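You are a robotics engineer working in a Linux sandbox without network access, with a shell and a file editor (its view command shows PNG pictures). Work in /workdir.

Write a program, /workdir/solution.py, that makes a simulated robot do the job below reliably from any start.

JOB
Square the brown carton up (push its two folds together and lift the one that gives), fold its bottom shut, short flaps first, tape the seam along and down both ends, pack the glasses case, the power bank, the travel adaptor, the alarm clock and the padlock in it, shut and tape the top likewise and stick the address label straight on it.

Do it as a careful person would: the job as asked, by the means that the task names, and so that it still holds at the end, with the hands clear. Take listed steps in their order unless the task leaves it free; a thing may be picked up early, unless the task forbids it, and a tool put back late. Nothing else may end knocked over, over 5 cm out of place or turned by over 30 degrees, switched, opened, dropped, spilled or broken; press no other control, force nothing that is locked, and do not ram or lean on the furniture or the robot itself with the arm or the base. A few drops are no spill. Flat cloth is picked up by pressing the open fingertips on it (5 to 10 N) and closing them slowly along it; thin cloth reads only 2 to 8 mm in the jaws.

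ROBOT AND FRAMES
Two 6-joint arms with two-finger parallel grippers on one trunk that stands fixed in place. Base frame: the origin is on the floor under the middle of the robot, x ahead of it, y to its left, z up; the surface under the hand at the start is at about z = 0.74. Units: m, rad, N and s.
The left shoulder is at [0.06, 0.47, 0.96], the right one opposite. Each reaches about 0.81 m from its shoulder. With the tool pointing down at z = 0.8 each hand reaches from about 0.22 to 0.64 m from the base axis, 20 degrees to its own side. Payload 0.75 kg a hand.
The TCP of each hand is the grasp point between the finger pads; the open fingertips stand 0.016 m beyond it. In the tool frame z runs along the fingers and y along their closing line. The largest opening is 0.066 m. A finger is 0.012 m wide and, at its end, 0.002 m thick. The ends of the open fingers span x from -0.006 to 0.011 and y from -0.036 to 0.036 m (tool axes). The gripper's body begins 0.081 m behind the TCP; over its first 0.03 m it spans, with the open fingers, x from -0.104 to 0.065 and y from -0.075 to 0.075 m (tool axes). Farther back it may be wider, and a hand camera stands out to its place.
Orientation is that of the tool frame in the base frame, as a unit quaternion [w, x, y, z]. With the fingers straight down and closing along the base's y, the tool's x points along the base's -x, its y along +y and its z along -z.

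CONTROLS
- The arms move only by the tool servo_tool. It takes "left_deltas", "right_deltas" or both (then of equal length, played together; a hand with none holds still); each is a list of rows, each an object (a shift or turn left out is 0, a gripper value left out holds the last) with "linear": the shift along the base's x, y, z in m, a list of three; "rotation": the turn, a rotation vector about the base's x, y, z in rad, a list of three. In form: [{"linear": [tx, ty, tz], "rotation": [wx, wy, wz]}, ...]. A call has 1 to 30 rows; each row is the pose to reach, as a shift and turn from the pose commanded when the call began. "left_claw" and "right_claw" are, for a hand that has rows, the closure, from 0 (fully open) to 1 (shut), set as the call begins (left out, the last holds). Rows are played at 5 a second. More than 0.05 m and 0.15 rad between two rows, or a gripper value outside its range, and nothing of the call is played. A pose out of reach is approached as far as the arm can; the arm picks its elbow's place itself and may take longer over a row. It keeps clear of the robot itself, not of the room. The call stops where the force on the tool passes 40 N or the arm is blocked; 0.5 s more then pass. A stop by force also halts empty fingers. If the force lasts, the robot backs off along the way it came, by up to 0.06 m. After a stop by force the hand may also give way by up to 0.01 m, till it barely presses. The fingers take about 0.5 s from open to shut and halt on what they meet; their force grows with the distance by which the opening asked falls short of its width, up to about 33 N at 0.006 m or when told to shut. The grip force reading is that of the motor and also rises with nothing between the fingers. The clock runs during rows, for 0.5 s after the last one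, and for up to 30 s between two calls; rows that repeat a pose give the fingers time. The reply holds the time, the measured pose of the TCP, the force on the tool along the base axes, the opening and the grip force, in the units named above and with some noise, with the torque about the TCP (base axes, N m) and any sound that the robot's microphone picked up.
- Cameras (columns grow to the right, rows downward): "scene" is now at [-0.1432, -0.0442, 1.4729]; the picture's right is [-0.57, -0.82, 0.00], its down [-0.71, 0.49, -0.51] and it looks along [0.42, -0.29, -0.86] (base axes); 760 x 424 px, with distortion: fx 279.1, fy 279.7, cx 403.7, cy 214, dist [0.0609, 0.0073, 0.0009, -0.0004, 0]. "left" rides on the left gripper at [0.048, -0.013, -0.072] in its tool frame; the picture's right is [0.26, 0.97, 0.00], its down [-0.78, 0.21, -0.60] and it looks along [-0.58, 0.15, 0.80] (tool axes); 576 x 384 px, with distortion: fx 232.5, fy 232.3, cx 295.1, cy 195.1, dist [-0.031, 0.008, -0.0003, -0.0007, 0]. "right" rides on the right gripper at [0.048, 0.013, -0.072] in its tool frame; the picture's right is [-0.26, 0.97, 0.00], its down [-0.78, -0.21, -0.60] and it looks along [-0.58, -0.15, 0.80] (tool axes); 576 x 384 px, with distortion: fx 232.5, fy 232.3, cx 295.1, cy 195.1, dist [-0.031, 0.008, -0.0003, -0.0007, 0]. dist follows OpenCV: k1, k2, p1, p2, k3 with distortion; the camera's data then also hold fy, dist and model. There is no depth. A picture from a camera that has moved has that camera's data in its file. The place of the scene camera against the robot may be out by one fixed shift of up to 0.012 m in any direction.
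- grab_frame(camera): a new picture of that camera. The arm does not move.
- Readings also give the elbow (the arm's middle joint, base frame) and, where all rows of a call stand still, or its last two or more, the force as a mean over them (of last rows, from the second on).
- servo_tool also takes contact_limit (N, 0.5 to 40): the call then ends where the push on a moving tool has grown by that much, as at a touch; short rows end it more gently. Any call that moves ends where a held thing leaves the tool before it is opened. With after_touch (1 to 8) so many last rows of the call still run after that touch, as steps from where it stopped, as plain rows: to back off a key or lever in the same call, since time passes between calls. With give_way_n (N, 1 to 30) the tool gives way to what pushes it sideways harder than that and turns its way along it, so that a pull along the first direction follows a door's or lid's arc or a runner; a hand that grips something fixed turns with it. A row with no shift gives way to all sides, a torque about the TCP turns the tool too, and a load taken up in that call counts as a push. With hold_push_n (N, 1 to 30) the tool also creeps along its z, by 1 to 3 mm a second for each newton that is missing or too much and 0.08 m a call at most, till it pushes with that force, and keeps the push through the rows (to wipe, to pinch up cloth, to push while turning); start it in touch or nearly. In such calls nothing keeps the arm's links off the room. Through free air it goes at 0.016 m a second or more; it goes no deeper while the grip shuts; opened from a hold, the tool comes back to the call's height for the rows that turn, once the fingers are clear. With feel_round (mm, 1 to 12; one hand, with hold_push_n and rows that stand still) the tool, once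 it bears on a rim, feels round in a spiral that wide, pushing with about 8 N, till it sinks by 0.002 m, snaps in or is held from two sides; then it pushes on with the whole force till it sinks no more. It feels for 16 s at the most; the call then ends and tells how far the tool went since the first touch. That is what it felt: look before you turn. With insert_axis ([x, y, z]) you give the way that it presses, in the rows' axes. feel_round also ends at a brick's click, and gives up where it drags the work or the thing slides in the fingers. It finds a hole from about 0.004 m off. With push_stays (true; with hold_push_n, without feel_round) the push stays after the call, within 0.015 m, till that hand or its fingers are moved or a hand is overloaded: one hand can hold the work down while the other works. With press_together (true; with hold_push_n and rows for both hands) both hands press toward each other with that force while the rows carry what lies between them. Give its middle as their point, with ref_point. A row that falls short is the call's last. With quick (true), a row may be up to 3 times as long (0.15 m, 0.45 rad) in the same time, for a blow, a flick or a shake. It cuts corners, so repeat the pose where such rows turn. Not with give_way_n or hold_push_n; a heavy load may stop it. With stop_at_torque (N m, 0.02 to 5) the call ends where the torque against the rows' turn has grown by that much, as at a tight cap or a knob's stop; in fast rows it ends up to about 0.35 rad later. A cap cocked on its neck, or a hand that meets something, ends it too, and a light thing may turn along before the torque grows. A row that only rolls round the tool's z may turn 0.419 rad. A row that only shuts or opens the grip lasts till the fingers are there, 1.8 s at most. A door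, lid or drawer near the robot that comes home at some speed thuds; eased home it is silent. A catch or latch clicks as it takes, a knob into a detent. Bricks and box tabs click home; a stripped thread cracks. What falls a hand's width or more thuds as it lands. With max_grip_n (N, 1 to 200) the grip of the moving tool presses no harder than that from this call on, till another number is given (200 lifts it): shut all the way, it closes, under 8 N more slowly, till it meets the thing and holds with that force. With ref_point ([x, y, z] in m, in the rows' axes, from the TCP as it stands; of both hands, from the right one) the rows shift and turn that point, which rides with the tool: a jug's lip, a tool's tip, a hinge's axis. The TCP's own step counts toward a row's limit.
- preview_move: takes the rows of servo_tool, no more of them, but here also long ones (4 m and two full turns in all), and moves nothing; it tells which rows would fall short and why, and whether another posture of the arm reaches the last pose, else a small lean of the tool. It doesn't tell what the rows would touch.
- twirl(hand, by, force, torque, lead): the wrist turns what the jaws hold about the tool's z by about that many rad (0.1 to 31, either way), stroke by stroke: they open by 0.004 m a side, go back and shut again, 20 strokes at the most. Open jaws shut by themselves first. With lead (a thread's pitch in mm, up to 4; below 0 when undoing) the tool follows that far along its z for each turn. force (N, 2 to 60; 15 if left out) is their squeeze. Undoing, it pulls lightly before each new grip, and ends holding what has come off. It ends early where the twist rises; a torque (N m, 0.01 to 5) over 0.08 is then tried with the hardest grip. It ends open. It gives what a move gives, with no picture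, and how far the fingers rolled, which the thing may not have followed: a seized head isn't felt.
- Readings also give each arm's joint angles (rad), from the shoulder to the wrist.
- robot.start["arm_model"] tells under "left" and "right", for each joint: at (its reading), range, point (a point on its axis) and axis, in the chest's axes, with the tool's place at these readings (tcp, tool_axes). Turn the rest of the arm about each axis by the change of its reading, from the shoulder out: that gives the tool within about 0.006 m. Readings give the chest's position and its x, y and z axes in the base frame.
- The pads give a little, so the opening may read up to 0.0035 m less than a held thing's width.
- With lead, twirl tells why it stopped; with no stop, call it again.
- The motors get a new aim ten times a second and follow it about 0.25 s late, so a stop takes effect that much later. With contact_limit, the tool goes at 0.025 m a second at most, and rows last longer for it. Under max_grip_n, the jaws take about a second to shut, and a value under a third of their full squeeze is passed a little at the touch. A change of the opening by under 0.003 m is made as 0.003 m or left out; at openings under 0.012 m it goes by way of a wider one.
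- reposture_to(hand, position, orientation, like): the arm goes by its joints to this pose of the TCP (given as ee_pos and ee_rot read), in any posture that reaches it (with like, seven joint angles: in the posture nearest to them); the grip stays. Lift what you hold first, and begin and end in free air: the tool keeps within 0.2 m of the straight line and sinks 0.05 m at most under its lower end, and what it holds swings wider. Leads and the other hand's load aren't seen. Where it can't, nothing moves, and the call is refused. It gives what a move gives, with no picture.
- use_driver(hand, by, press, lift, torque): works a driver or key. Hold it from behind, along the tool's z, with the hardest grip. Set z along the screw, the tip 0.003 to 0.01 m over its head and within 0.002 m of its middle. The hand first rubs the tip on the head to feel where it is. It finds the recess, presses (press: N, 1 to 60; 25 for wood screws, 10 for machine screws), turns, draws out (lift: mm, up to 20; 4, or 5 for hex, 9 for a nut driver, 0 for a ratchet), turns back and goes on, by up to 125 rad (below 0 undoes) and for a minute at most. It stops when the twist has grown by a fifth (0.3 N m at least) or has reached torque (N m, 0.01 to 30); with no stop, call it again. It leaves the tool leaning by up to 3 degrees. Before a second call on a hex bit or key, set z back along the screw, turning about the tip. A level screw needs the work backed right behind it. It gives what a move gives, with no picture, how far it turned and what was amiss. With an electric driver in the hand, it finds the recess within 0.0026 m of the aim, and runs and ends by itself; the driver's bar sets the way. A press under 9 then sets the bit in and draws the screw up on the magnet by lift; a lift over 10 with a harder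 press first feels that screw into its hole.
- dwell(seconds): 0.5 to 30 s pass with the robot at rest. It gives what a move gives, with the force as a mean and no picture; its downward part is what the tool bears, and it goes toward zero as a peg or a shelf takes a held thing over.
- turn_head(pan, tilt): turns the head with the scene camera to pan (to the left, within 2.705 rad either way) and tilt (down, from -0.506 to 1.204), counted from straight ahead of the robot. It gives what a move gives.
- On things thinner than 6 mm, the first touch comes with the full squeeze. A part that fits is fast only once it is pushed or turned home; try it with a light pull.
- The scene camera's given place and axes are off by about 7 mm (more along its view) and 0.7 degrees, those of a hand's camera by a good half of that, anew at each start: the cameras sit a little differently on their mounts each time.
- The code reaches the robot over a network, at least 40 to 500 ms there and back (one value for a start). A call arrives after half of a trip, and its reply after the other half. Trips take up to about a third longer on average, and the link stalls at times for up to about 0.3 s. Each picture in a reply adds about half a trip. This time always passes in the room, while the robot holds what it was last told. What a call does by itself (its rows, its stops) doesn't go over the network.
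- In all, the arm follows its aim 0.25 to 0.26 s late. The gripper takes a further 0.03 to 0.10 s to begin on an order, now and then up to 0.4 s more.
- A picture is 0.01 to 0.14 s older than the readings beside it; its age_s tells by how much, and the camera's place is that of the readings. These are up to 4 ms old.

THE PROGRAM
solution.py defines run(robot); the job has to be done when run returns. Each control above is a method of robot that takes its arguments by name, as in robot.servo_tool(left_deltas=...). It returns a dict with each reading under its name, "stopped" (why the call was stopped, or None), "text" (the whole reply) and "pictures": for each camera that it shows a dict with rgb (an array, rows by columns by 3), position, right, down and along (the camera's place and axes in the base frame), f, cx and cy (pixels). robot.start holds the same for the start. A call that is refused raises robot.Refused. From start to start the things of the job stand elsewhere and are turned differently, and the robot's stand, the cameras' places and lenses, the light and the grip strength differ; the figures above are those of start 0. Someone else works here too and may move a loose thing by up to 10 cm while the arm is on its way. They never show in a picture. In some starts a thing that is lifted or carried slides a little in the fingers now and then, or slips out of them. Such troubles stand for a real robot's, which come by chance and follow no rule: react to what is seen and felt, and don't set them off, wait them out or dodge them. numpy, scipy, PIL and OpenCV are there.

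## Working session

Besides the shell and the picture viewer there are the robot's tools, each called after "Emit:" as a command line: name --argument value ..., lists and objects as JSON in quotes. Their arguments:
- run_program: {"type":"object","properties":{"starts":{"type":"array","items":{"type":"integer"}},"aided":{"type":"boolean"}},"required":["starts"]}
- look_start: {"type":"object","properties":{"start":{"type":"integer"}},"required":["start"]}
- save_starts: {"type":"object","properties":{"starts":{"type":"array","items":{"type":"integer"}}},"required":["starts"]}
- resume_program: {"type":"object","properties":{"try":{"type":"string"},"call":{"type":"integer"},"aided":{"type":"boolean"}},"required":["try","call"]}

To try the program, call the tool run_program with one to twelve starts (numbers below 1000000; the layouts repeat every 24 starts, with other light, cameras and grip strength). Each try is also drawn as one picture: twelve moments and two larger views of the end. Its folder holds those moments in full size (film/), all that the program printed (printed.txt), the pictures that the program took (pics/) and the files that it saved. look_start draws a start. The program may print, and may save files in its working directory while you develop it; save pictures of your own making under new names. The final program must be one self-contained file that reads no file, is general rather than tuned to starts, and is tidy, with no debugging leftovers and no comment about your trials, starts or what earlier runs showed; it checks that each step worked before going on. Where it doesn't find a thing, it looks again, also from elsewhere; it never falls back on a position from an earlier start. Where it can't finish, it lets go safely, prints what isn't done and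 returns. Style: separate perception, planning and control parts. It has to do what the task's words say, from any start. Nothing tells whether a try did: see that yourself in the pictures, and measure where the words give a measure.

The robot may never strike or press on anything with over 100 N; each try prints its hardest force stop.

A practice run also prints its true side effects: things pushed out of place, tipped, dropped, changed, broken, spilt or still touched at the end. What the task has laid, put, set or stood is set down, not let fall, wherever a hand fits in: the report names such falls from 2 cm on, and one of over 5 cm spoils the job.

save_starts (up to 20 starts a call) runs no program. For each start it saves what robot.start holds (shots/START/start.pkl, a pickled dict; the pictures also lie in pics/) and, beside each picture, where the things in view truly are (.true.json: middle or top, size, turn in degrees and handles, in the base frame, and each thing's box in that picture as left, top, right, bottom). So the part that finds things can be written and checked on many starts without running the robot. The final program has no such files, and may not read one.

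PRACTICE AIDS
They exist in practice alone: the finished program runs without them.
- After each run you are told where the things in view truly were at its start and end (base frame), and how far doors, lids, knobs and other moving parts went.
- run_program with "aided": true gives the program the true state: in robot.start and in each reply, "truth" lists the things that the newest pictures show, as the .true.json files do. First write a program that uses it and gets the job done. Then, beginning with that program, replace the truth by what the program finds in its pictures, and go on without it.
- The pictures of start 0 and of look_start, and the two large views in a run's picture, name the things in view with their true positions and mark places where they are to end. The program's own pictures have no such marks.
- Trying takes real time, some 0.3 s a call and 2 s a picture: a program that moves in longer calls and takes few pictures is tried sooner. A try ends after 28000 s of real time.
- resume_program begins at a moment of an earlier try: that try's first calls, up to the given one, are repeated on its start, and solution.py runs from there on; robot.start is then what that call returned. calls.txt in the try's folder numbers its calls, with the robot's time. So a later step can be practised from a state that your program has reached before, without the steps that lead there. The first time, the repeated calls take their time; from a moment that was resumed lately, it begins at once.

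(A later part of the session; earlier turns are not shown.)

```bash
cd /workdir && cat src/50_control.py src/40_route.py
```

```text
# ======================================================================== control

ROW_TIME = 0.2
FORCE_STEP = 2.5                       # most that a push changes from row to row
AWAY = vec(-0.9, -0.8, 2.15, 0, 1.45, 0)


class Stopped(Trouble):
    """A move ended early: the arm met something, or what it held left the fingers."""


class FellShort(Stopped):
    """An arm did not get to a pose from the posture that it was in."""


class Arm:
    """One arm's state. Poses and postures here are true ones, not readings."""

    def __init__(self, side):
        self.side = side
        self.offsets = np.zeros(6)     # true joint angles minus their readings
        self.mount = np.zeros(6)       # turn and shift of the hand camera on its mount
        self.push, self.pushing = ZERO, ZERO       # the force wanted, and how far it is built up
        self.push_point = FINGERTIP
        self.load = None               # mass, and its place in the tool frame
        self.held = np.zeros((0, 4))   # balls that fill what the hand holds
        self.taken = None              # that thing's name, a frame on the table, and a way of poses to put it there
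        self.direction = np.zeros(6)   # the way that each joint last moved

    def read(self, reply):
        self.reading = np.delete(reply[self.side + '_joint angles'], 2)
        self.read_position = vec(*reply[self.side + '_ee_pos'])
        self.opening = reply[self.side + '_opening']

    @property
    def pose(self):
        p, R = forward(self.side, self.reading + self.offsets)
        return p + self.read_position - forward(self.side, self.reading)[0], R

    @property
    def aim(self):
        return forward(self.side, self.posture)

    @property
    def balls(self):
        return np.r_[hand_balls(self.opening), self.held]

    def command_for(self, q):
        """The joint command at which the soft joints settle on q, with the load and the push."""
        weight = own_weight(self.side, q)
        p, R = forward(self.side, q)
        loads = [(p + R @ self.push_point, self.pushing, 6)]
        if self.load:
            loads.append((p + R @ self.load[1], 9.81 * self.load[0] * Z, 6))
        friction = 0.00085 * vec(2, 5 + 1.3 * abs(weight[1]), 3 + 1.3 * abs(weight[2]), 3, 3, 3)
        return q - self.offsets - SAG * weight + GIVE * joint_torques(self.side, q, loads) + friction * self.direction

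    def step_to(self, q):
        """Advance by one row; gives the posture to command."""
        self.direction = np.clip(self.direction + (q - self.posture) / 0.003, -1, 1)
        change = self.push - self.pushing
        self.pushing = self.pushing + change * min(1, FORCE_STEP / (norm(change) + 1e-9))
        self.posture = q
        return self.command_for(q)

    def recalibrate(self, offsets, mount):
        self.posture = self.posture + offsets - self.offsets
        self.offsets, self.mount = offsets, mount

    def empty(self):
        self.held, self.taken, self.load, self.push_point = self.held[:0], None, None, FINGERTIP

    def settle(self):
        """Take the present place for the aim, as after a stop."""
        self.push, self.pushing, self.direction = ZERO, ZERO, np.zeros(6)
        self.posture = self.reading + self.offsets
        self.commanded = self.command_for(self.posture)


class Rig:
    """Moves the two arms and takes pictures."""

    def __init__(self, robot):
        self.robot = robot
        self.arms = {side: Arm(side) for side in SIDES}
        self.left, self.right = self.arms['left'], self.arms['right']
        self.blocks = {'table': Block(BASE, (0, 2), (-2, 2), (0, TABLE_Z))}
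        self.scene_error = np.zeros(6)
        self.sounds = []
        for arm in self.arms.values():
            arm.read(robot.start)
            arm.settle()

    def call(self, control, **arguments):
        try:
            reply = getattr(self.robot, control)(**arguments)
        except self.robot.Refused as refusal:
            raise Trouble(f'{control} was refused: {refusal}') from refusal
        if 'left_ee_pos' in reply:
            for arm in self.arms.values():
                arm.read(reply)
        for line in reply['text'].splitlines():
            if line.startswith('heard:'):
                self.sounds += line[len('heard:'):].replace(',', ' ').split()
        return reply

    def heard(self, sound):
        """How often this was heard since the last time of asking for it."""
        count = self.sounds.count(sound)
        self.sounds = [other for other in self.sounds if other != sound]
        return count

    def look(self, camera='scene'):
        picture = self.call('grab_frame', camera=camera)['pictures'][camera]
        if camera == 'scene':
            return View(picture).correct(self.scene_error)
        arm = self.arms[camera]
        return View(picture, arm).correct(arm.mount, arm.offsets)

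    def wait(self, seconds):
        self.call('dwell', seconds=seconds)

    def reposture(self, side, q):
        """Go by the joints; this also makes the commanded pose known exactly."""
        arm = self.arms[side]
        p, R = forward(side, arm.command_for(q))
        x, y, z, w = Rotation.from_matrix(R).as_quat()
        reply = self.call('reposture_to', hand=side, position=p.tolist(), orientation=[w, x, y, z],
                          like=np.insert(arm.command_for(q), 2, 0).tolist())
        arm.posture, arm.commanded = q, arm.command_for(q)
        if reply['stopped']:
            arm.settle()
            raise Stopped(reply['stopped'])

    def play(self, paths, claws=None, **options):
        """Play one posture a row for each side in paths, and more rows while a push builds up."""
        arms = [self.arms[side] for side in paths]
        ramp = max(norm(arm.push - arm.pushing) for arm in arms) / FORCE_STEP
        rows = [np.array([arm.commanded for arm in arms])]
        for i in range(max(int(np.ceil(ramp - 1e-6)), *map(len, paths.values()))):
            row = np.array([arm.step_to(path[min(i, len(path) - 1)]) for arm, path in zip(arms, paths.values())])
            length = max(separation(forward(side, a), forward(side, b), 0.045, 0.135)
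                         for side, a, b in zip(paths, rows[-1], row))
            rows += list(np.linspace(rows[-1], row, int(max(length, np.abs(row - rows[-1]).max() / 0.25)) + 2)[1:])
        for first in range(1, len(rows), 30):
            arguments = {side + '_claw': float(closure) for side, closure in (claws or {}).items()}
            for arm, postures in zip(arms, np.swapaxes(rows[first:first + 30], 0, 1)):
                p0, R0 = forward(arm.side, arm.commanded)
                arguments[arm.side + '_deltas'] = [
                    {'linear': (p - p0).tolist(), 'rotation': rotvec_of(R @ R0.T).tolist()}
                    for p, R in zip(*forward(arm.side, postures))]
                arm.commanded = postures[-1]
            reply = self.call('servo_tool', **arguments, **options)
            if reply['stopped'] or 'out of reach' in reply['text']:
                for arm in arms:
                    arm.settle()
                raise Stopped(reply['stopped']) if reply['stopped'] else FellShort('an arm fell short')

    def move(self, speed=0.15, turn_speed=0.55, claws=None, contact_limit=None, **goals):
        """Straight moves of one hand or both together, each through a pose or a list of poses."""
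        ways = {side: [self.arms[side].aim] + (goal if isinstance(goal, list) else [goal])
                for side, goal in goals.items()}
        legs = max(map(len, ways.values())) - 1
        ways = {side: way + way[-1:] * (legs + 1 - len(way)) for side, way in ways.items()}
        times = np.cumsum([0] + [1e-4 + max(separation(*way[i:i + 2], speed, turn_speed) for way in ways.values())
                                 for i in range(legs)])
        rows = np.linspace(0, times[-1], int(times[-1] / ROW_TIME) + 2)[1:]
        progress = np.minimum(np.interp(rows, times, np.arange(legs + 1)), legs - 1e-9)
        paths = {}
        for side, way in ways.items():
            poses = [between(way[int(s)], way[int(s) + 1], [s % 1])[0] for s in progress]
            start = self.arms[side].posture
            path = steadied(np.r_[[start], follow(inverse(side, *stacked(poses)), start)])
            if joint_room(path[1:]) < -0.4 or largest_step(path) > 2:
                raise Trouble(f'the {side} arm cannot follow a move')
            paths[side] = path[1:]
        self.play(paths, claws, **({'contact_limit': contact_limit} if contact_limit else {}))

    def hold(self, rows=1, claws=None, sides=SIDES, **options):
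        """Stand still for some rows, while a push changes or the jaws move."""
        self.play({side: [self.arms[side].posture] * rows for side in sides}, claws, **options)

    def grip(self, side, closure, rows=4, **options):
        self.hold(rows, {side: closure}, [side], **options)

    def press(self, rows=1, claws=None, **pushes):
        """Stand still while the hands come to push with these forces."""
        for side, push in pushes.items():
            self.arms[side].push = push
        self.hold(rows, claws, list(pushes))

    def back_off(self, side):
        """Draw the fingers back and up, as far as the arm and the robot's body allow."""
        arm = self.arms[side]
        p, R = arm.aim
        for way in (0.04 * Z - 0.04 * R[:, 2], 0.02 * Z - 0.03 * R[:, 2], 0.04 * Z):
            path = follow(inverse(side, *stacked(filled_in([(p, R), (p + way, R)], 0.01))), arm.posture)
            gaps = clearance(side, path, arm.balls, ROBOT_BODY)
            if slack(path) > -0.1 and gaps.min() > min(0, gaps[0] - 0.001):
                return self.move(0.08, **{side: (p + way, R)})

    def gap(self, side):
        """A function from postures to their clearance in the room as it is now."""
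        other = self.arms[SIDES[side == 'left']]
        blocks = ROBOT_BODY + list(self.blocks.values())
        balls = arm_balls(other.side, other.posture, other.balls)
        return lambda q: clearance(side, q, self.arms[side].balls, blocks, balls)

    def travel(self, side, goal, then=(), claw=None, margin=0.025):
        """Go round everything to a posture, or to a pose in the posture that suits the poses after it."""
        arm = self.arms[side]
        if claw is not None:
            arm.opening = (1 - claw) * MAX_OPENING
        if isinstance(goal, tuple):
            room, path = best_postures(side, *stacked(filled_in([goal, *then])), arm.posture)
            if room < -0.15:
                raise Trouble(f'the {side} arm does not reach')
            goal = path[0]
        blocks = ROBOT_BODY + [block for name, block in self.blocks.items() if name != 'carton']
        if clearance(side, goal, arm.balls, blocks) < -0.008:
            raise Trouble(f'there is no room for the {side} hand')
        for _ in range(3):
            route = plan_route(side, arm.posture, goal, self.gap(side), margin)
            with suppress(FellShort):
                self.play({side: paced(side, route, 0.6 if arm.load else 1)}, None if claw is None else {side: claw})
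                if np.abs(arm.reading + arm.offsets - goal).max() < 0.4:
                    return
                arm.settle()
            if separation(arm.pose, forward(side, goal), 0.05, 0.3) < 1:
                break
        self.reposture(side, goal)


# ======================================================================== planning

JOINT_REACH = vec(0.5, 0.5, 0.4, 0.15, 0.2, 0.1)      # about how far the hand goes per rad of each joint
ROBOT_BODY = [Block(BASE, (-0.5, 0.18), (-0.59, 0.59), (0, 0.835))] + [
    Block(Frame(0.06, y, 0), (-0.07, 0.06), (-0.06, 0.06), (0, 1.0)) for y in (0.47, -0.47)]


def clearance(side, q, hand, blocks, other=None):
    """Least distance of the arm from the blocks and from the other arm's balls, for each posture."""
    centres, radii = arm_balls(side, q, hand)
    gaps = np.min([block.distance(centres) for block in blocks], 0) - radii
    if other is not None:
        apart = norm(centres[..., None, :] - other[0], axis=-1) - other[1]
        gaps = np.minimum(gaps, apart.min(-1) - radii)
    return gaps.min(-1)


def filled_in(poses, step=0.03, angle=0.12):
    """The straight ways between poses, cut into short steps."""
    dense = [poses[0]]
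    for a, b in zip(poses, poses[1:]):
        n = int(separation(a, b, step, angle)) + 1
        dense += between(a, b, np.arange(1, n + 1) / n)
    return dense


def best_postures(side, p, R, now=None):
    """For motions given as poses (..., steps), the slack and the postures with the better of the two wrist postures."""
    pairs = inverse(side, p, R)
    paths = follow(pairs[..., None, :, :, :], pairs[..., 0, :, :])
    room = slack(paths)
    merit = room if now is None else np.minimum(room, 0.15) - 0.002 * np.abs(paths[..., 0, :] - now).sum(-1)
    first = merit[..., 0] > merit[..., 1]
    return (np.where(first, room[..., 0], room[..., 1]),
            np.where(first[..., None, None], paths[..., 0, :, :], paths[..., 1, :, :]))


def ways_out(side, q):
    """Postures with the hand drawn up or back from where it is in the posture q."""
    p, R = forward(side, q)
    steps = np.array([length * unit(up * Z - back * R[:, 2])
                      for up, back in ((1, 0), (1, 1), (0, 1)) for length in (0.04, 0.1)])
    return follow(inverse(side, (p + steps)[:, None], R), q)[:, 0]


def leg(a, b):
    """The corners of the way between two postures. The wrist passes straight only while all other joints rest."""
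    if a[4] * b[4] >= 0:
        return np.array([a, b])
    straight = a + (b - a) * a[4] / (a[4] - b[4])
    return np.array([a, *(straight + np.clip(end[4], -0.25, 0.25) * np.eye(6)[4] for end in (a, b)), b])


def plan_route(side, start, goal, gap, margin):
    """Postures from start to goal whose joining legs keep gap(postures) above the margin."""
    ends = np.array([start, goal])
    gaps_at_ends = gap(ends)

    def free(q):
        away = norm((q[:, None] - ends) * JOINT_REACH, axis=-1)
        return gap(q) > np.minimum(margin, (gaps_at_ends - 0.002 + 0.2 * away).min(1))

    def leg_is_free(*postures):
        corners = leg(*postures)
        return all(free(np.linspace(a, b, int(norm((b - a) * JOINT_REACH) / 0.012) + 2)).all()
                   for a, b in zip(corners, corners[1:]))

    if leg_is_free(start, goal):
        return leg(start, goal)
    random = np.random.default_rng(0)
    nodes, new, tested = ends, np.r_[ways_out(side, start), ways_out(side, goal)], {(0, 1): False}
    for spread in (0.12, 0.25, 0.4, 0.6, 0.9):
        along = np.clip(random.uniform(-0.4, 1.4, (90, 1)), 0, 1)
        noise = random.normal(size=(90, 6)) * vec(0.6, 1, 1, 0.7, 1, 0.5) - vec(0, 0.8, 0, 0, 0, 0)
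        new = np.clip(np.r_[new, start + along * (goal - start) + spread * noise], JOINT_LOW + 0.1, JOINT_HIGH - 0.1)
        new = new[(new[:, 2] > ELBOW_BENT) & (np.abs(new[:, 4]) > 0.25)]
        nodes, new = np.r_[nodes, new[free(new)]], new[:0]
        cost = norm((nodes[:, None] - nodes) * JOINT_REACH, axis=-1) + 0.05
        for (i, j), is_free in tested.items():
            if not is_free:
                cost[i, j] = cost[j, i] = np.inf
        for _ in range(250):
            length, previous = dijkstra(cost, indices=1, return_predecessors=True)
            if not np.isfinite(length[0]):
                break
            route = [0]
            while route[-1] != 1:
                route.append(previous[route[-1]])
            for i, j in zip(route, route[1:]):
                edge = min(i, j), max(i, j)
                if edge not in tested:
                    tested[edge] = leg_is_free(nodes[i], nodes[j])
                if not tested[edge]:
                    cost[i, j] = cost[j, i] = np.inf
                    break
            else:
                return np.concatenate([[start]] + [leg(*nodes[[i, j]])[1:] for i, j in zip(route, route[1:])])
    if margin > 0.005:
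        return plan_route(side, start, goal, gap, margin / 3)
    raise Trouble(f'the {side} arm finds no free way')


def paced(side, route, pace):
    """Postures along a route, one for each row; the hand pauses for a row at each corner."""
    rows, fractions = [], np.linspace(0, 1, 41)
    for a, b in zip(route, route[1:]):
        p, R = forward(side, np.linspace(a, b, 41))
        turns = norm(rotvec_of(R[1:] @ R[:-1].transpose(0, 2, 1)), axis=1)
        steps = np.maximum(np.maximum(norm(np.diff(p, axis=0), axis=1) / 0.04, turns / 0.12), np.abs(b - a).max() / 8)
        steps = np.cumsum(np.r_[0, steps / pace + 1e-6])
        marks = np.linspace(0, steps[-1], int(steps[-1]) + 2)[1:]
        rows += [a + f * (b - a) for f in np.interp(marks, steps, fractions)] + [b]
    return rows[:-1]
```

```bash
cd /workdir && cat src/62_erecting.py src/68_packing.py src/90_run.py
```

```text
# ======================================================================== the job: erecting the carton

class Erecting(Preparation):
    """From the flat carton to a square tube that stands on the flaps of its top."""

    def suits(self, stage, enough=0.5, leniency=0.0):
        """Whether the carton lies well enough for a stage of the work."""
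        stage, site = self.plan[stage]
        both = np.array([self.carton.numbers, site.numbers])
        here, best = stage.rate(both, self.bench.table, self.bench.fixed_blocks(), -9)
        return here > min(enough, best - 0.3) - leniency

    def find_lying(self, shears=(2, 20, 40, 60, 80, 100, 125), slides=(0, -0.03)):
        """Look at the lying tube; gives its shear."""
        guesses = [(*self.carton.moved(u=u).numbers, shear) for shear in shears for u in slides]
        return self.bench.fit_carton(lying_carton, guesses, (0.02, 0.02, 6, 12))[0]

    def find_flat(self):
        self.withdraw()
        frame = self.bench.find('carton', self.bench.look(), self.carton)
        if frame is None:
            raise Trouble('the flat carton is not to be seen')
        self.bench.note('carton', frame, lying_carton(frame, 2))

    def slide_flat(self):
        """Slide the flat carton to where both hands can work on its folds."""
        rig = self.rig
        for leniency in (0, 0, 0, 0.2, 0.4, 0.6):
            self.find_flat()
            if self.suits('square', 0.7, leniency):
                return
            frames, hands = self.flat_slide()[0]
            ways = {side: [frame.pose(pose) for frame in frames] for side, pose in hands.items()}
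            for side, way in ways.items():
                rig.travel(side, shifted(way[0], 0.04 * Z), way, claw=0)
            rig.move(0.05, **{side: way[0] for side, way in ways.items()})
            rig.press(**dict.fromkeys(ways, -12 / len(ways) * Z))
            for side, way in ways.items():
                rig.arms[side].push = rig.arms[side].push + 4 / len(ways) * unit(way[-1][0] - way[0][0])
            rig.move(0.06, 0.25, **ways)
            rig.press(**dict.fromkeys(ways, ZERO))
            self.bench.note('carton', frames[-1], lying_carton(frames[-1], 2))
            rig.move(0.1, **{side: shifted(way[-1], 0.05 * Z) for side, way in ways.items()})
        raise Trouble('the flat carton does not slide into place')

    def square(self):
        """Open the tube, and bend it past square until its creases have given enough for it to stay open."""
        effort = 1.0
        for _ in range(5):
            self.withdraw()
            shear = self.find_lying()
            if shear > 80:
                return
            if shear > 50 and not self.suits('square', 0):
                self.shift(self.plan['square'][1], partial(beside_lying, shear))
            elif self.raise_fold(shear, effort):
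                self.overbend()
            else:
                effort += 0.15
        raise Trouble('the carton does not stay square')

    def raise_fold(self, shear, effort):
        """Push the folds together and lift the one that gives; whether the tube opened."""
        rig, frame = self.rig, self.carton
        steps = [(shear, np.interp(shear, *np.array(SQUARING).T[:2]), 0)]
        steps += [step for step in SQUARING if step[0] > shear + 3]
        rising = frame.poses(raising_fold(step[0]) for step in steps)
        low, outside, beside = frame.poses([at_low_fold(), at_low_fold(0.02), at_rising_fold(shear, 0.02)])
        rig.travel('right', shifted(beside, 0.04 * Z), rising, claw=1)
        rig.travel('left', shifted(outside, 0.04 * Z), [low], claw=1)
        rig.left.push = -3 * Z
        rig.move(0.05, left=outside, right=beside)
        rig.move(0.03, left=low, right=rising[0])
        for (angle, together, down), last in zip(steps, steps[:1] + steps):
            together *= effort if angle < 20 else 1
            rig.left.push, rig.right.push = -together * frame.U - 3 * Z, together * frame.U - down * Z
            rig.move(0.05, left=low, right=frame.poses(raising_fold(a) for a in np.linspace(last[0], angle, 4)[1:]))
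            if angle == 25 and self.find_lying((2, angle)) < 12:
                self.let_go()
                return False
        rig.left.push = ZERO
        rig.move(0.04, left=frame.pose(LEFT_ASIDE))
        return True

    def overbend(self):
        """Hold the tube far past square while its creases give, and let it come back slowly."""
        rig = self.rig
        self.find_lying((110, 125), (-0.03, -0.06))
        frame = self.carton
        rig.right.push = 2 * frame.U - 7 * Z
        rig.move(0.03, right=frame.poses(at_rising_fold(angle) for angle in (125, 129, 133)))
        rig.wait(20)
        rig.right.push = -2 * Z
        rig.move(0.025, right=frame.poses(at_rising_fold(angle) for angle in (130, 120, 110)))
        rig.right.push = ZERO
        rig.move(0.015, right=frame.poses([at_rising_fold(100), at_rising_fold(90), at_rising_fold(90, 0.04)]))
        rig.move(0.08, right=shifted(rig.right.aim, 0.03 * Z))
        self.bench.note('carton', frame, lying_carton(frame, 60) + lying_carton(frame, 105))

    def shift(self, goal, hold):
        """Slide the carton to a frame between the open hands, with a hold(end, gap)."""
        frames = plan_slide(self.carton, goal, FOOTPRINT, self.bench.table, self.bench.fixed_blocks())
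        self.squeeze(frames, [hold] * len(frames), 8)

    def squeeze(self, frames, holds, force, lift=0.0, first=None):
        """Take the carton between the open hands and carry it through frames, each with its hold(end, gap)."""
        rig, first = self.rig, first or holds[0]
        ways = {side: [frame.pose(hold(end, 0)) for frame, hold in zip(frames, holds)] for side, end in END_OF.items()}
        for side, end in END_OF.items():
            rig.travel(side, frames[0].pose(first(end, 0.035)), ways[side], claw=0)
        rig.move(0.04, **{side: frames[0].pose(first(end, 0)) for side, end in END_OF.items()})
        rig.press(**{side: lift * Z - force * end * frames[0].U for side, end in END_OF.items()})
        for number, frame in enumerate(frames):
            rig.left.push, rig.right.push = lift * Z - force * frame.U, lift * Z + force * frame.U
            rig.move(0.05, **{side: way[number] for side, way in ways.items()})
        rig.blocks['carton'].frame = self.bench.places['carton'] = frames[-1]
        rig.press(left=ZERO, right=ZERO)
        rig.move(0.04, **{side: frames[-1].pose(holds[-1](end, 0.035)) for side, end in END_OF.items()})

    def find_tube(self):
        """Look at the open tube; gives its shear, and whether it stands on its end."""
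        def shape(frame, shear, stands):
            return standing_carton(frame, HIGH_TOP, shear=shear) if stands > 0.5 else lying_carton(frame, shear)

        self.withdraw()
        guesses = [(*self.carton.numbers, *rest) for rest in ((90, 1), (100, 0), (75, 0))]
        shear, stands = self.bench.fit_carton(shape, guesses, (0.02, 0.02, 6, 12, 1e-3))
        return shear, stands > 0.5

    def tumble(self, start, goal, steps, hold, body, force, first=None):
        """Turn the carton between the open hands on its way to a frame; whether the arms had a way to."""
        rating, frames, steps = plan_turn(start, goal, steps, hold, body, self.bench.fixed_blocks())
        if rating < -0.5:
            return False
        self.squeeze(frames, [partial(hold, *step) for step in steps], force, 0.6, first)
        return True

    def stand_up(self):
        """Squeeze the square tube between the open hands and turn it onto its end."""
        for _ in range(5):
            shear, stands = self.find_tube()
            if stands:
                return
            if shear < 75:
                self.square()
            elif not self.tumble(self.carton.moved(u=-0.12 * cos(shear)), self.plan['stand up'][1], STANDING_UP,
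                                 standing_up, lambda angle: TUBE_HULL @ turn(Y, -angle), 10,
                                 partial(standing_up, 0, 0.84)):
                self.shift(self.plan['square'][1].moved(u=-0.04), partial(beside_lying, shear))
        raise Trouble('the carton does not stand up')


# ======================================================================== the job: turning the carton over, packing

class Packing(Taping):
    """Turns the carton onto its taped bottom and puts the items in."""

    def __init__(self, robot):
        super().__init__(robot)
        self.packed = set()
        self.on_the_way = set()        # what was carried toward the carton, but left the fingers too soon

    def find_turned(self):
        """How far the carton has been turned over. Its outline is the same every way up, so the tape has to tell."""
        self.withdraw()
        self.find_standing(HIGH_TOP, SHUT)
        view = self.bench.look()
        for angle in (0, 90):
            if sum(shows_tape(view, self.carton, HIGH_TOP, number, angle) for number in range(2, 14)) > 4:
                return angle
        return 180

    def turn_over(self):
        """Squeeze the carton between the open hands and turn it onto its bottom."""
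        for _ in range(5):
            angle = self.find_turned()
            if angle == 180:
                return
            if angle == 0:
                self.bring('turn over', HIGH_TOP, SHUT)
            steps = TURNING_OVER if angle == 0 else ((90, 0.84), (90, 0.88)) + TURNING_OVER[5:]
            if not self.tumble(self.carton.moved(w=-0.05 * sin(angle)), self.plan['pack'][1], steps, turning_over,
                               lambda angle: HALF_SHUT_HULL @ turn(Y, angle), 11):
                self.shift(self.plan['turn over'][1], partial(beside_standing, HIGH_TOP))
        raise Trouble('the carton does not turn over')

    def stow(self, name):
        """Put an item into the carton, if the right hand can take it where it lies; whether it could."""
        rig, bench, way = self.rig, self.bench, self.carton.poses(stowing(name))
        rating, hold = max((rate_hold_here('right', name, hold, bench.places[name], bench.blocks(*ITEMS),
                                           bench.loose_blocks(name)), hold) for hold in holds(name, True))
        if rating <= 0 or self.misses[name] > 1:
            return False
        self.withdraw('left')
        self.take('right', name, hold)
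        self.on_the_way.add(name)
        rig.travel('right', way[0], way[1:])
        rig.move(0.1, right=way[1:3])
        rig.move(0.04, right=way[3])
        self.release('right')
        self.packed.add(name)
        self.on_the_way.remove(name)
        rig.move(0.1, right=way[2::-1])
        return True

    def hand_across(self, name, by_stages=True):
        return self.carry(name, 4.0 * self.for_packing(name, SPOTS, self.carton), by_stages)

    def find_outside(self):
        """The items that lie outside the carton."""
        if self.on_the_way:
            view = self.look_closer('right', self.carton.at(0, 0, FLOOR), Z, (0.3, 0.4), 15)
            for name in self.on_the_way:
                if shows_inside(view, name, self.carton) and (self.misses[name] or not self.shows_outside(name)):
                    self.packed.add(name)
            self.on_the_way -= self.packed
        waiting = [name for name in ITEMS if name not in self.packed]
        self.relocate(*waiting)
        return waiting

    def shows_outside(self, name):
        frame = self.bench.find(name, self.bench.look())
        return frame and self.rig.blocks['carton'].distance(frame.at(0, 0, LOW_TOP)) > 0

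    def pack_next(self):
        """Bring on the first item that waits or, if that has no way, another; whether one was waiting."""
        self.bring('pack', LOW_TOP, OPEN)
        waiting = self.find_outside()
        if waiting and not (self.stow(waiting[0]) or self.hand_across(waiting[0], False)
                            or any(map(self.stow, waiting[1:]))
                            or any(map(self.hand_across, self.easiest_first(waiting)))):
            raise Trouble('there is no way to pack the ' + ', '.join(waiting))
        return bool(waiting)

    def pack(self):
        self.repeat(self.pack_next)


# ======================================================================== the job as a whole

def job_steps(job):
    return (('find the things', job.look_round),
            ('calibrate', job.calibrate),
            ('make room', job.make_room),
            ('slide the flat carton into reach', job.slide_flat),
            ('square the carton up', job.square),
            ('stand it up', job.stand_up),
            ('fold the bottom', job.fold_flaps, HIGH_TOP, 'shut bottom'),
            ('tape the bottom', job.tape_shut, HIGH_TOP, 'tape bottom'),
            ('check the tape gun', job.return_gun),
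            ('turn the carton over', job.turn_over),
            ('pack the items', job.pack),
            ('fold the top', job.fold_flaps, LOW_TOP, 'shut top'),
            ('tape the top', job.tape_shut, LOW_TOP, 'tape top'),
            ('stick the label on', job.stick_label),
            ('put the tape gun back', job.return_gun))


def run(robot):
    job = Labelling(robot)
    steps = job_steps(job)
    for number, (_, *step) in enumerate(steps):
        try:
            job.attempt(*step)
        except Exception:
            job.give_up()
            print('Not done: ' + ', '.join(what for what, *_ in steps[number:]))
            return
    print('Done.')
```

View /workdir/runs/144_start4017/film.png

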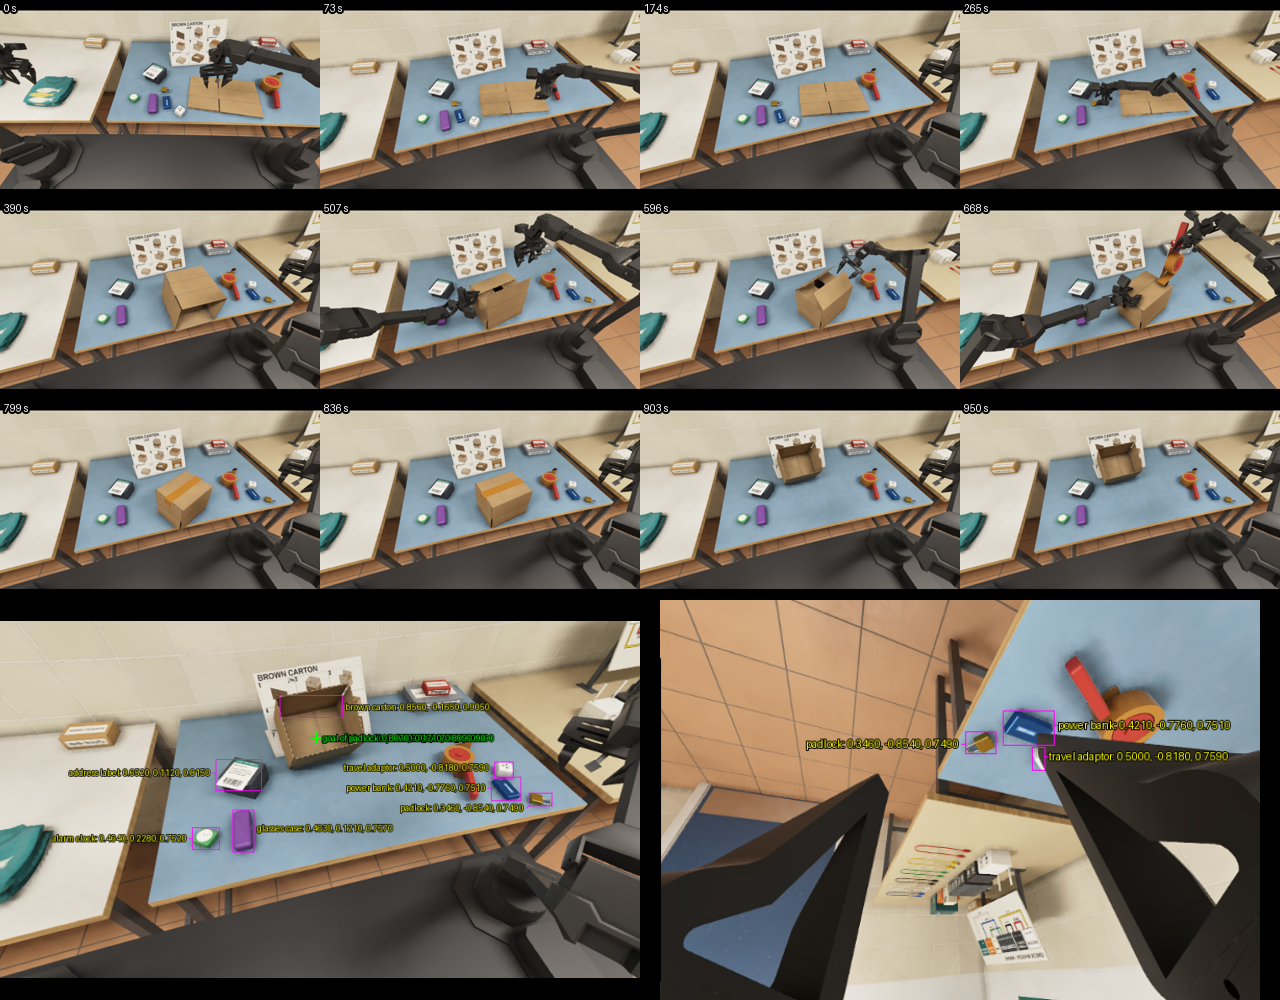

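```bash
cd /workdir && for s in 4008 4010 4012 4013 4016 4017; do echo == $s; ls runs/144_start$s/pics | grep png | tail -22 | tr '\n' ' '; echo; done; cat runs/144_start4008/pics/009_left.json; cat tmp/ends.py; cat src/64_shutting.py
```

```text
== 4008
770_scene.png 780_scene.png 781_scene.png 784_right.png 797_scene.png 800_scene.png 807_scene.png 817_scene.png 818_scene.png 821_right.png 834_scene.png 837_scene.png 844_scene.png 854_scene.png 855_scene.png 858_right.png 871_scene.png 874_scene.png 881_scene.png 891_scene.png 892_scene.png 895_right.png 
== 4010
320_scene.png 327_scene.png 336_scene.png 337_scene.png 340_right.png 349_scene.png 365_scene.png 368_scene.png 369_right.png 371_right.png 384_scene.png 387_scene.png 388_right.png 390_right.png 403_scene.png 406_scene.png 407_right.png 409_right.png 422_scene.png 425_scene.png 426_right.png 428_right.png 
== 4012
048_right.png 052_right.png 056_right.png 060_right.png 064_scene.png 068_scene.png 072_right.png 074_right.png 088_scene.png 092_right.png 094_right.png 109_scene.png 112_right.png 115_right.png 127_scene.png 130_scene.png 140_scene.png 150_scene.png 162_scene.png 174_scene.png 186_scene.png 198_scene.png 
== 4013
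206_scene.png 224_scene.png 227_scene.png 241_scene.png 246_scene.png 264_scene.png 282_scene.png 285_scene.png 288_scene.png 307_scene.png 314_scene.png 323_scene.png 324_scene.png 327_right.png 336_scene.png 389_scene.png 390_scene.png 391_right.png 393_right.png 397_scene.png 398_right.png 400_right.png 
== 4016
158_left.png 160_left.png 172_scene.png 183_scene.png 194_scene.png 205_scene.png 216_scene.png 227_scene.png 238_scene.png 249_scene.png 259_scene.png 269_scene.png 279_scene.png 289_scene.png 299_scene.png 309_scene.png 319_scene.png 329_scene.png 339_scene.png 349_scene.png 359_scene.png 369_scene.png 
== 4017
268_scene.png 271_scene.png 290_scene.png 297_scene.png 306_scene.png 307_scene.png 310_right.png 320_scene.png 370_scene.png 371_scene.png 372_right.png 374_right.png 378_scene.png 381_scene.png 382_scene.png 385_scene.png 403_scene.png 422_scene.png 434_scene.png 446_scene.png 458_scene.png 470_scene.png 
{"position": [0.1416, 0.5521, 1.1417], "right": [-0.9043, 0.4182, -0.0864], "down": [0.1725, 0.5429, 0.8219], "along": [0.3906, 0.7282, -0.5631], "f": 232.5, "cx": 295.1, "cy": 195.1, "fy": 232.3, "dist": [-0.031, 0.008, -0.0003, -0.0007, 0], "model": "radial", "age_s": 0.051}import sys,glob,cv2,numpy as np,json
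run=sys.argv[1]; tiles=[]
for d in sorted(glob.glob(f'/workdir/runs/{run}_*')):
    fs=sorted(glob.glob(d+'/pics/*_scene.png'),key=lambda f:int(f.split('/')[-1].split('_')[0]))
    im=cv2.imread(fs[-1]); t=cv2.resize(im[150:330,330:650],None,fx=1.5,fy=1.5,interpolation=cv2.INTER_CUBIC)
    cv2.putText(t,d[-4:],(4,16),0,0.6,(0,0,0),2); tiles.append(t)
while len(tiles)%3: tiles.append(tiles[0]*0)
cv2.imwrite('/workdir/tmp/v.png',np.vstack([np.hstack(tiles[i:i+3]) for i in range(0,len(tiles),3)]))
# ======================================================================== the job: shutting an end

# the flaps' angles (near, left, far, right): open, with the long flaps sprung halfway back, and shut
OPEN, FOLDED, SHUT = (0, 0, 0, 0), (40, 82, 40, 82), (90, 90, 90, 90)
HOLDING_DOWN = 16                      # the push that keeps all four flaps shut


class Shutting(Erecting):
    """Folds the four flaps at the carton's upper end, whose height is `top`, and keeps them held down."""

    def find_standing(self, top, *expected):
        """Look at the standing carton, whose flaps are expected at one of these sets of angles; gives the angles."""
        return self.bench.fit_carton(lambda frame, shear, *flaps: standing_carton(frame, top, flaps, shear),
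                                     [(*self.carton.numbers, 90, *flaps) for flaps in expected],
                                     (0.02, 0.02, 6, 3, 8, 8, 8, 8))[1:]

    def bring(self, stage, top, *expected):
        """Slide the standing carton to where a stage of the work can be done; gives the flaps' angles."""
        site, aim = self.plan[stage][1], None
        for leniency in (0, 0.1, 0.2, 0.3, 0.6, 1.0):
            self.withdraw()
            flaps = self.find_standing(top, *expected)
            if self.suits(stage, 0.5, leniency):
                return flaps
            lag = np.clip(aim.numbers - self.carton.numbers, (-0.012, -0.012, -4), (0.012, 0.012, 4)) if aim else 0
            aim, hold = plan_shift(top, self.carton, Frame(*(site.numbers + lag)), self.bench.table,
                                   self.bench.fixed_blocks())
            self.shift(aim, hold)
        raise Trouble('the carton does not slide into place')

    def fold_flaps(self, top, stage):
        """Fold the flaps in until they keep their order, with the short ones under the long ones."""
        for _ in range(5):
            near, left, far, right = self.bring(stage, top, OPEN, (0, 55, 0, 55), (0, 78, 40, 78), FOLDED)
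            if far < 22:
                self.fold_short_flaps(top, left, right)
                self.pin_short_flaps(top)
                self.find_standing(top, (near, 90, far, 90))
                self.fold_far_flap(top, far)
            elif near < 22:
                self.fold_near_flap(top, near)
            else:
                return
        raise Trouble('the flaps do not stay folded')

    def fold_short_flaps(self, top, *angles):
        """Fold both short flaps at once. The right one is overbent and let go, the left one stays held."""
        rig, frame = self.rig, self.carton
        runs = {side: np.linspace(first, last, 8) for side, first, last in zip(SIDES, angles, (97, 118))}
        ways = {side: frame.poses(on_short_flap(end, angle, top) for angle in runs[side])
                for side, end in END_OF.items()}
        for side, end in END_OF.items():
            rig.travel(side, frame.pose(on_short_flap(end, runs[side][0], top, 0.035)), ways[side], claw=0)
        rig.move(0.05, **{side: way[0] for side, way in ways.items()})
        for number in range(1, 8):
            for side, end in END_OF.items():
                rig.arms[side].push = -6 * flap_axes(end * frame.U, runs[side][number])[1]
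            rig.move(0.05, **{side: way[number] for side, way in ways.items()})
        rig.wait(5)
        rig.right.push, rig.left.push = ZERO, -5 * Z
        rig.move(0.06, left=ways['left'][-1], right=frame.poses(
            [on_short_flap(-1, 95, top), on_short_flap(-1, 70, top), on_short_flap(-1, 70, top, 0.03),
             shifted(on_short_flap(-1, 70, top, 0.03), 0.05 * Z - 0.04 * Y)]))

    def pin_short_flaps(self, top):
        """Hold both short flaps flat with the right hand alone."""
        rig = self.rig
        self.find_standing(top, (0, 97, 0, 70))
        frame = self.carton
        rig.travel('right', frame.pose(fork(top, 0.12, -0.02)), [frame.pose(fork(top, 0))], margin=0.01)
        rig.move(0.06, right=frame.pose(fork(top, 0.04, -0.012)))
        rig.right.push = -3 * Z
        rig.move(0.03, right=frame.poses([fork(top, 0, -0.012), fork(top, 0)]))
        rig.right.push, rig.left.push = -5 * Z, ZERO
        aside = shifted(on_short_flap(1, 90, top, 0.025), 0.11 * Y)
        rig.move(0.05, left=frame.poses([on_short_flap(1, 90, top, 0.015), aside]), right=frame.pose(fork(top, -0.004)))

    def pinch(self, side, angle, top):
        """Take the left corner of the far (+1) or near (-1) flap."""
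        rig, frame = self.rig, self.carton
        rig.travel('left', frame.pose(pinching(side, angle, top, 0.165)),
                   frame.poses(pinching(side, a, top) for a in (angle, 50, 78)), claw=0.4, margin=0.015)
        rig.move(0.05, left=frame.pose(pinching(side, angle, top)))
        rig.grip('left', 1, 6, max_grip_n=20)

    def swing(self, side, angles, top, thrust):
        """Fold a pinched flap; the thrust toward its crease keeps the carton from sliding."""
        for angle in angles:
            along, out = flap_axes(side * self.carton.W, angle)
            self.rig.left.push = -6 * out - thrust * cos(angle) * along
            self.rig.move(0.03, left=self.carton.pose(pinching(side, angle, top)))

    def let_flap_go(self, side, top):
        """Let a pinched flap spring back between the open jaws, once its crease has given."""
        rig = self.rig
        rig.wait(4)
        rig.left.push = rig.left.push / 2
        rig.grip('left', 0.75, 3)
        rig.left.push = ZERO
        rig.move(0.05, left=self.carton.poses([pinching(side, 60, top), pinching(side, 45, top),
                                               pinching(side, 45, top, 0.165)]))

    def fold_far_flap(self, top, angle):
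        """Fold the far flap over the short ones, which the right hand holds down until it covers them."""
        rig = self.rig
        self.pinch(1, angle, top)
        self.swing(1, np.linspace(angle, 48, 5)[1:], top, 9)
        rig.right.push = ZERO
        rig.move(0.08, right=self.carton.poses([fork(top, 0.05), shifted(fork(top, 0.14), -0.03 * X),
                                                shifted(fork(top, 0.14, -0.12), -0.03 * X)]))
        self.swing(1, (64, 78), top, 8)
        self.let_flap_go(1, top)

    def fold_near_flap(self, top, angle):
        self.pinch(-1, angle, top)
        self.rig.press(4, left=-12 * Z)
        self.swing(-1, angle + (78 - angle) * vec(0.13, 0.28, 0.45, 0.7, 1), top, 13)
        self.let_flap_go(-1, top)

    def hold_shut(self, top, stage):
        """Press the near flap down with the right hand, then both long flaps with the left, which stays on them."""
        rig = self.rig
        near, _, far, _ = self.bring(stage, top, FOLDED, SHUT)
        frame = self.carton
        rig.travel('right', frame.pose(pressing_near_flap(near, top, 0.04)), [frame.pose(pressing_near_flap(90, top))],
                   claw=0)
        rig.move(0.05, right=frame.pose(pressing_near_flap(near, top)))
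        for angle in np.linspace(near, 90, 4)[1:]:
            rig.right.push = -3 * flap_axes(-frame.W, angle)[1] - 5 * Z
            rig.move(0.04, right=frame.pose(pressing_near_flap(angle, top)))
        rig.press(2, right=-14 * Z)
        far = self.find_standing(top, (90, 90, far, 90))[2]
        frame, way = self.carton, self.carton.poses(holding_way(top, far))
        rig.travel('left', way[0], way[1:], claw=0, margin=0.015)
        rig.move(0.05, left=way[1:3])
        for angle in np.linspace(far, 90, 4)[1:]:
            rig.left.push = -6 * flap_axes(frame.W, angle)[1] - 1.5 * Z
            rig.move(0.04, left=frame.pose(straddling(angle, top)))
        rig.press(6, left=-HOLDING_DOWN * Z)
        rig.right.push = ZERO
        rig.move(0.06, right=shifted(rig.right.aim, 0.08 * Z - 0.04 * frame.W))
        self.withdraw('right')
        self.find_standing(top, SHUT)
```

```bash
cd /workdir && cat > tmp/mos.py <<'E'
import sys,cv2,numpy as np,glob
t=[]
for a in sys.argv[1:]:
    run,n=a.split(':'); f=(glob.glob(f'/workdir/runs/{run}/pics/{int(n):03d}_*.png') if 'my' not in run else glob.glob(f'/workdir/runs/{run}/{int(n):03d}_*.png'))[0]; im=cv2.imread(f)
    if 'scene' in f: im=cv2.resize(im[40:360,200:680],(576,384),interpolation=cv2.INTER_CUBIC)
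    cv2.putText(im,a[-9:],(4,16),0,0.6,(0,255,255),2); t.append(im)
while len(t)%3: t.append(t[0]*0)
cv2.imwrite('/workdir/tmp/v.png',np.vstack([np.hstack(t[i:i+3]) for i in range(0,len(t),3)]))
E
ls runs/144_start4008/pics | grep png | sed -n '60,200p' | tr '\n' ' '; python3 tmp/mos.py 144_start4008:{892,895} 144_start4010:{368,369} 144_start4013:{390,400} 144_start4012:{140,198} 144_start4016:369; sed -n 360,405p runs/144_start4017/calls.txt | tr '\n' ';'
```

```text
345_scene.png 348_right.png 360_scene.png 363_scene.png 381_scene.png 388_scene.png 397_scene.png 398_scene.png 401_right.png 410_scene.png 459_scene.png 460_scene.png 461_right.png 463_right.png 467_scene.png 470_scene.png 471_scene.png 474_scene.png 492_scene.png 512_scene.png 513_scene.png 516_scene.png 519_scene.png 522_right.png 524_right.png 526_right.png 528_right.png 541_scene.png 544_scene.png 547_right.png 549_right.png 561_scene.png 564_scene.png 567_right.png 569_right.png 581_scene.png 584_scene.png 587_right.png 589_right.png 591_right.png 593_right.png 605_scene.png 608_scene.png 611_right.png 613_right.png 625_scene.png 628_scene.png 631_scene.png 649_scene.png 663_scene.png 668_scene.png 685_scene.png 702_scene.png 705_scene.png 708_scene.png 726_scene.png 733_scene.png 743_scene.png 744_scene.png 747_right.png 760_scene.png 763_scene.png 770_scene.png 780_scene.png 781_scene.png 784_right.png 797_scene.png 800_scene.png 807_scene.png 817_scene.png 818_scene.png 821_right.png 834_scene.png 837_scene.png 844_scene.png 854_scene.png 855_scene.png 858_right.png 871_scene.png 874_scene.png 881_scene.png 891_scene.png 892_scene.png 895_right.png 360 822.7 s servo_tool;361 824.3 s servo_tool;362 831.0 s servo_tool;363 832.8 s servo_tool;364 835.6 s servo_tool;365 835.7 s grab_frame;366 841.8 s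 servo_tool;367 845.2 s servo_tool;368 846.8 s servo_tool;369 848.4 s servo_tool;370 849.2 s servo_tool;371 850.5 s servo_tool;372 852.2 s servo_tool;373 853.7 s servo_tool;374 855.3 s servo_tool;375 856.9 s servo_tool;376 858.5 s servo_tool;377 860.3 s servo_tool;378 861.5 s servo_tool;379 862.7 s servo_tool;380 864.2 s servo_tool;381 865.8 s servo_tool;382 872.4 s servo_tool;383 878.0 s servo_tool;384 878.1 s grab_frame;385 879.7 s servo_tool;386 881.1 s servo_tool;387 882.7 s servo_tool;388 884.0 s servo_tool;389 885.6 s servo_tool;390 886.6 s servo_tool;391 887.4 s reposture_to;392 888.4 s servo_tool;393 889.1 s reposture_to;394 889.9 s servo_tool;395 890.7 s servo_tool;396 890.8 s grab_frame;397 892.3 s servo_tool;398 893.7 s servo_tool;399 895.3 s servo_tool;400 896.7 s servo_tool;401 898.2 s servo_tool;402 899.2 s servo_tool;403 900.0 s reposture_to;404 901.0 s servo_tool;405 901.8 s reposture_to;
```

View /workdir/tmp/v.png

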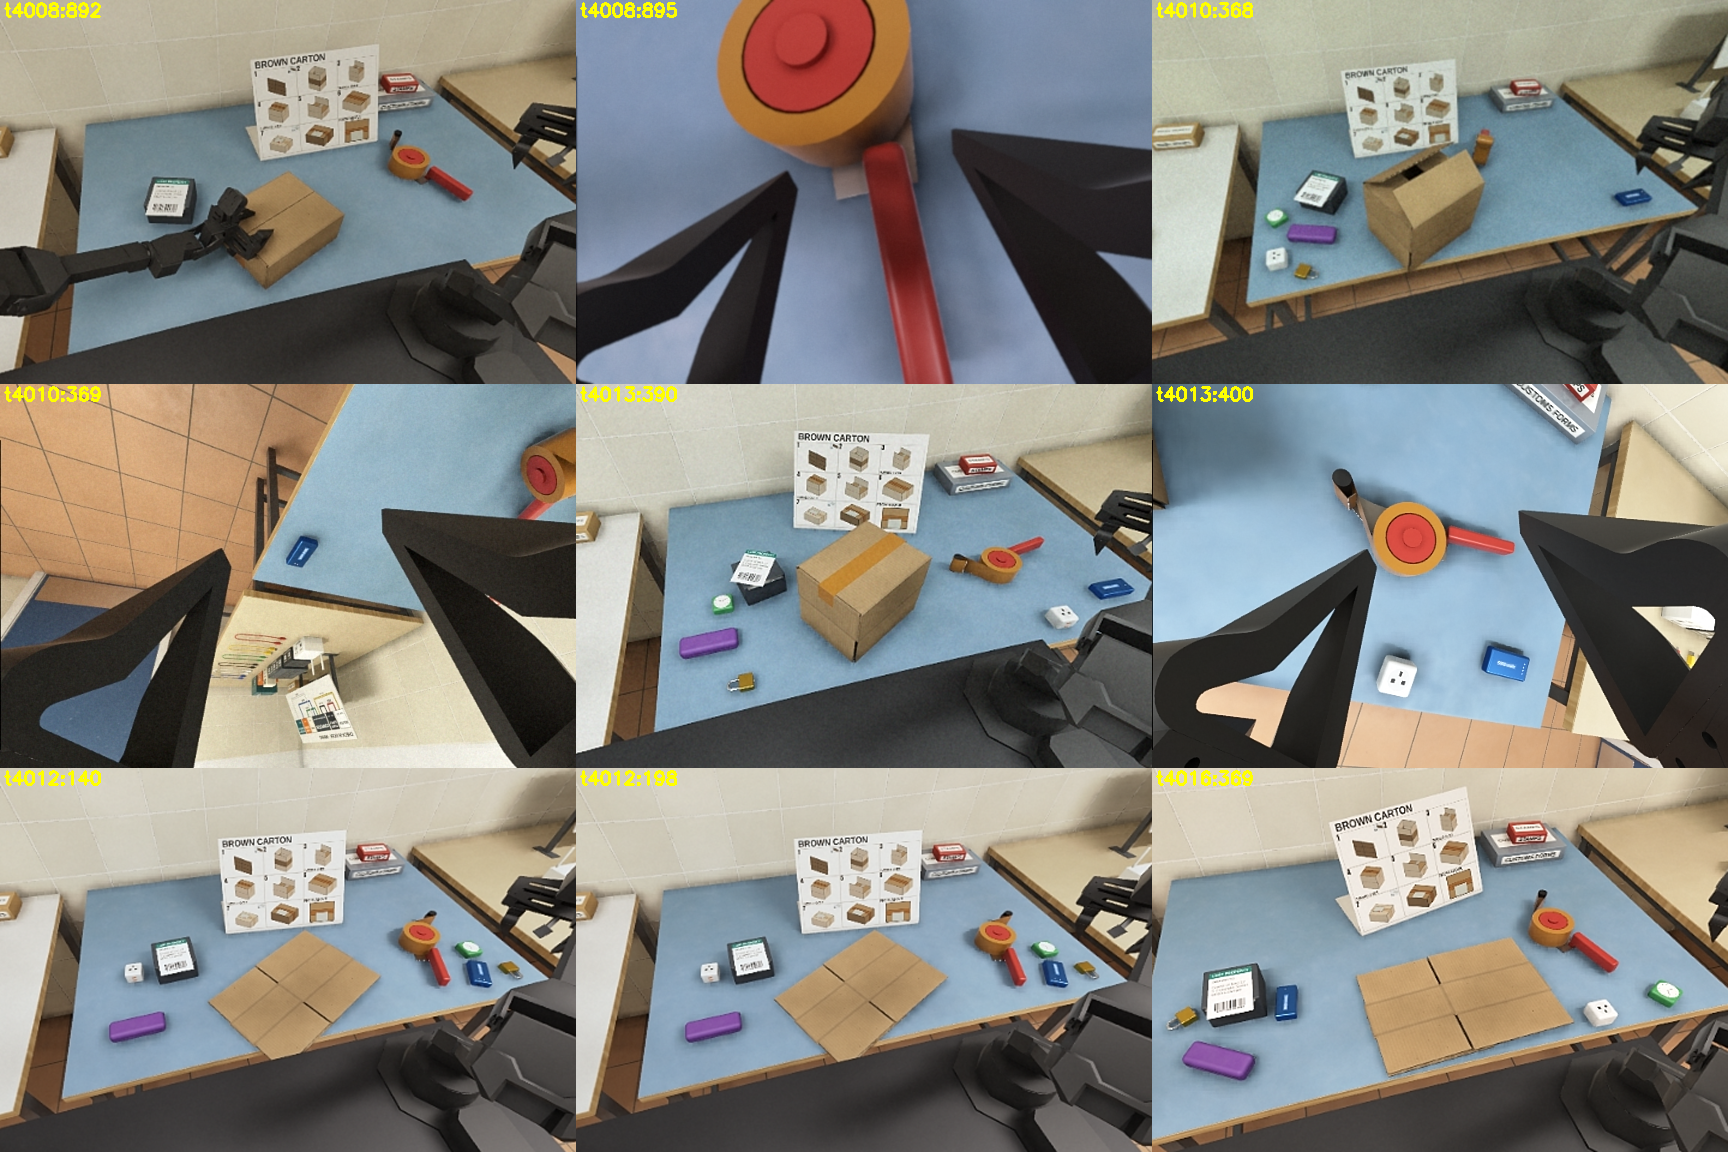

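```bash
cd /workdir && dev/build dev 'last=9' && cat solution.py
```

```text
import sys; sys.path.insert(0,'/workdir/dev')
from core import *
def run(robot): whole(robot,last=9)
```

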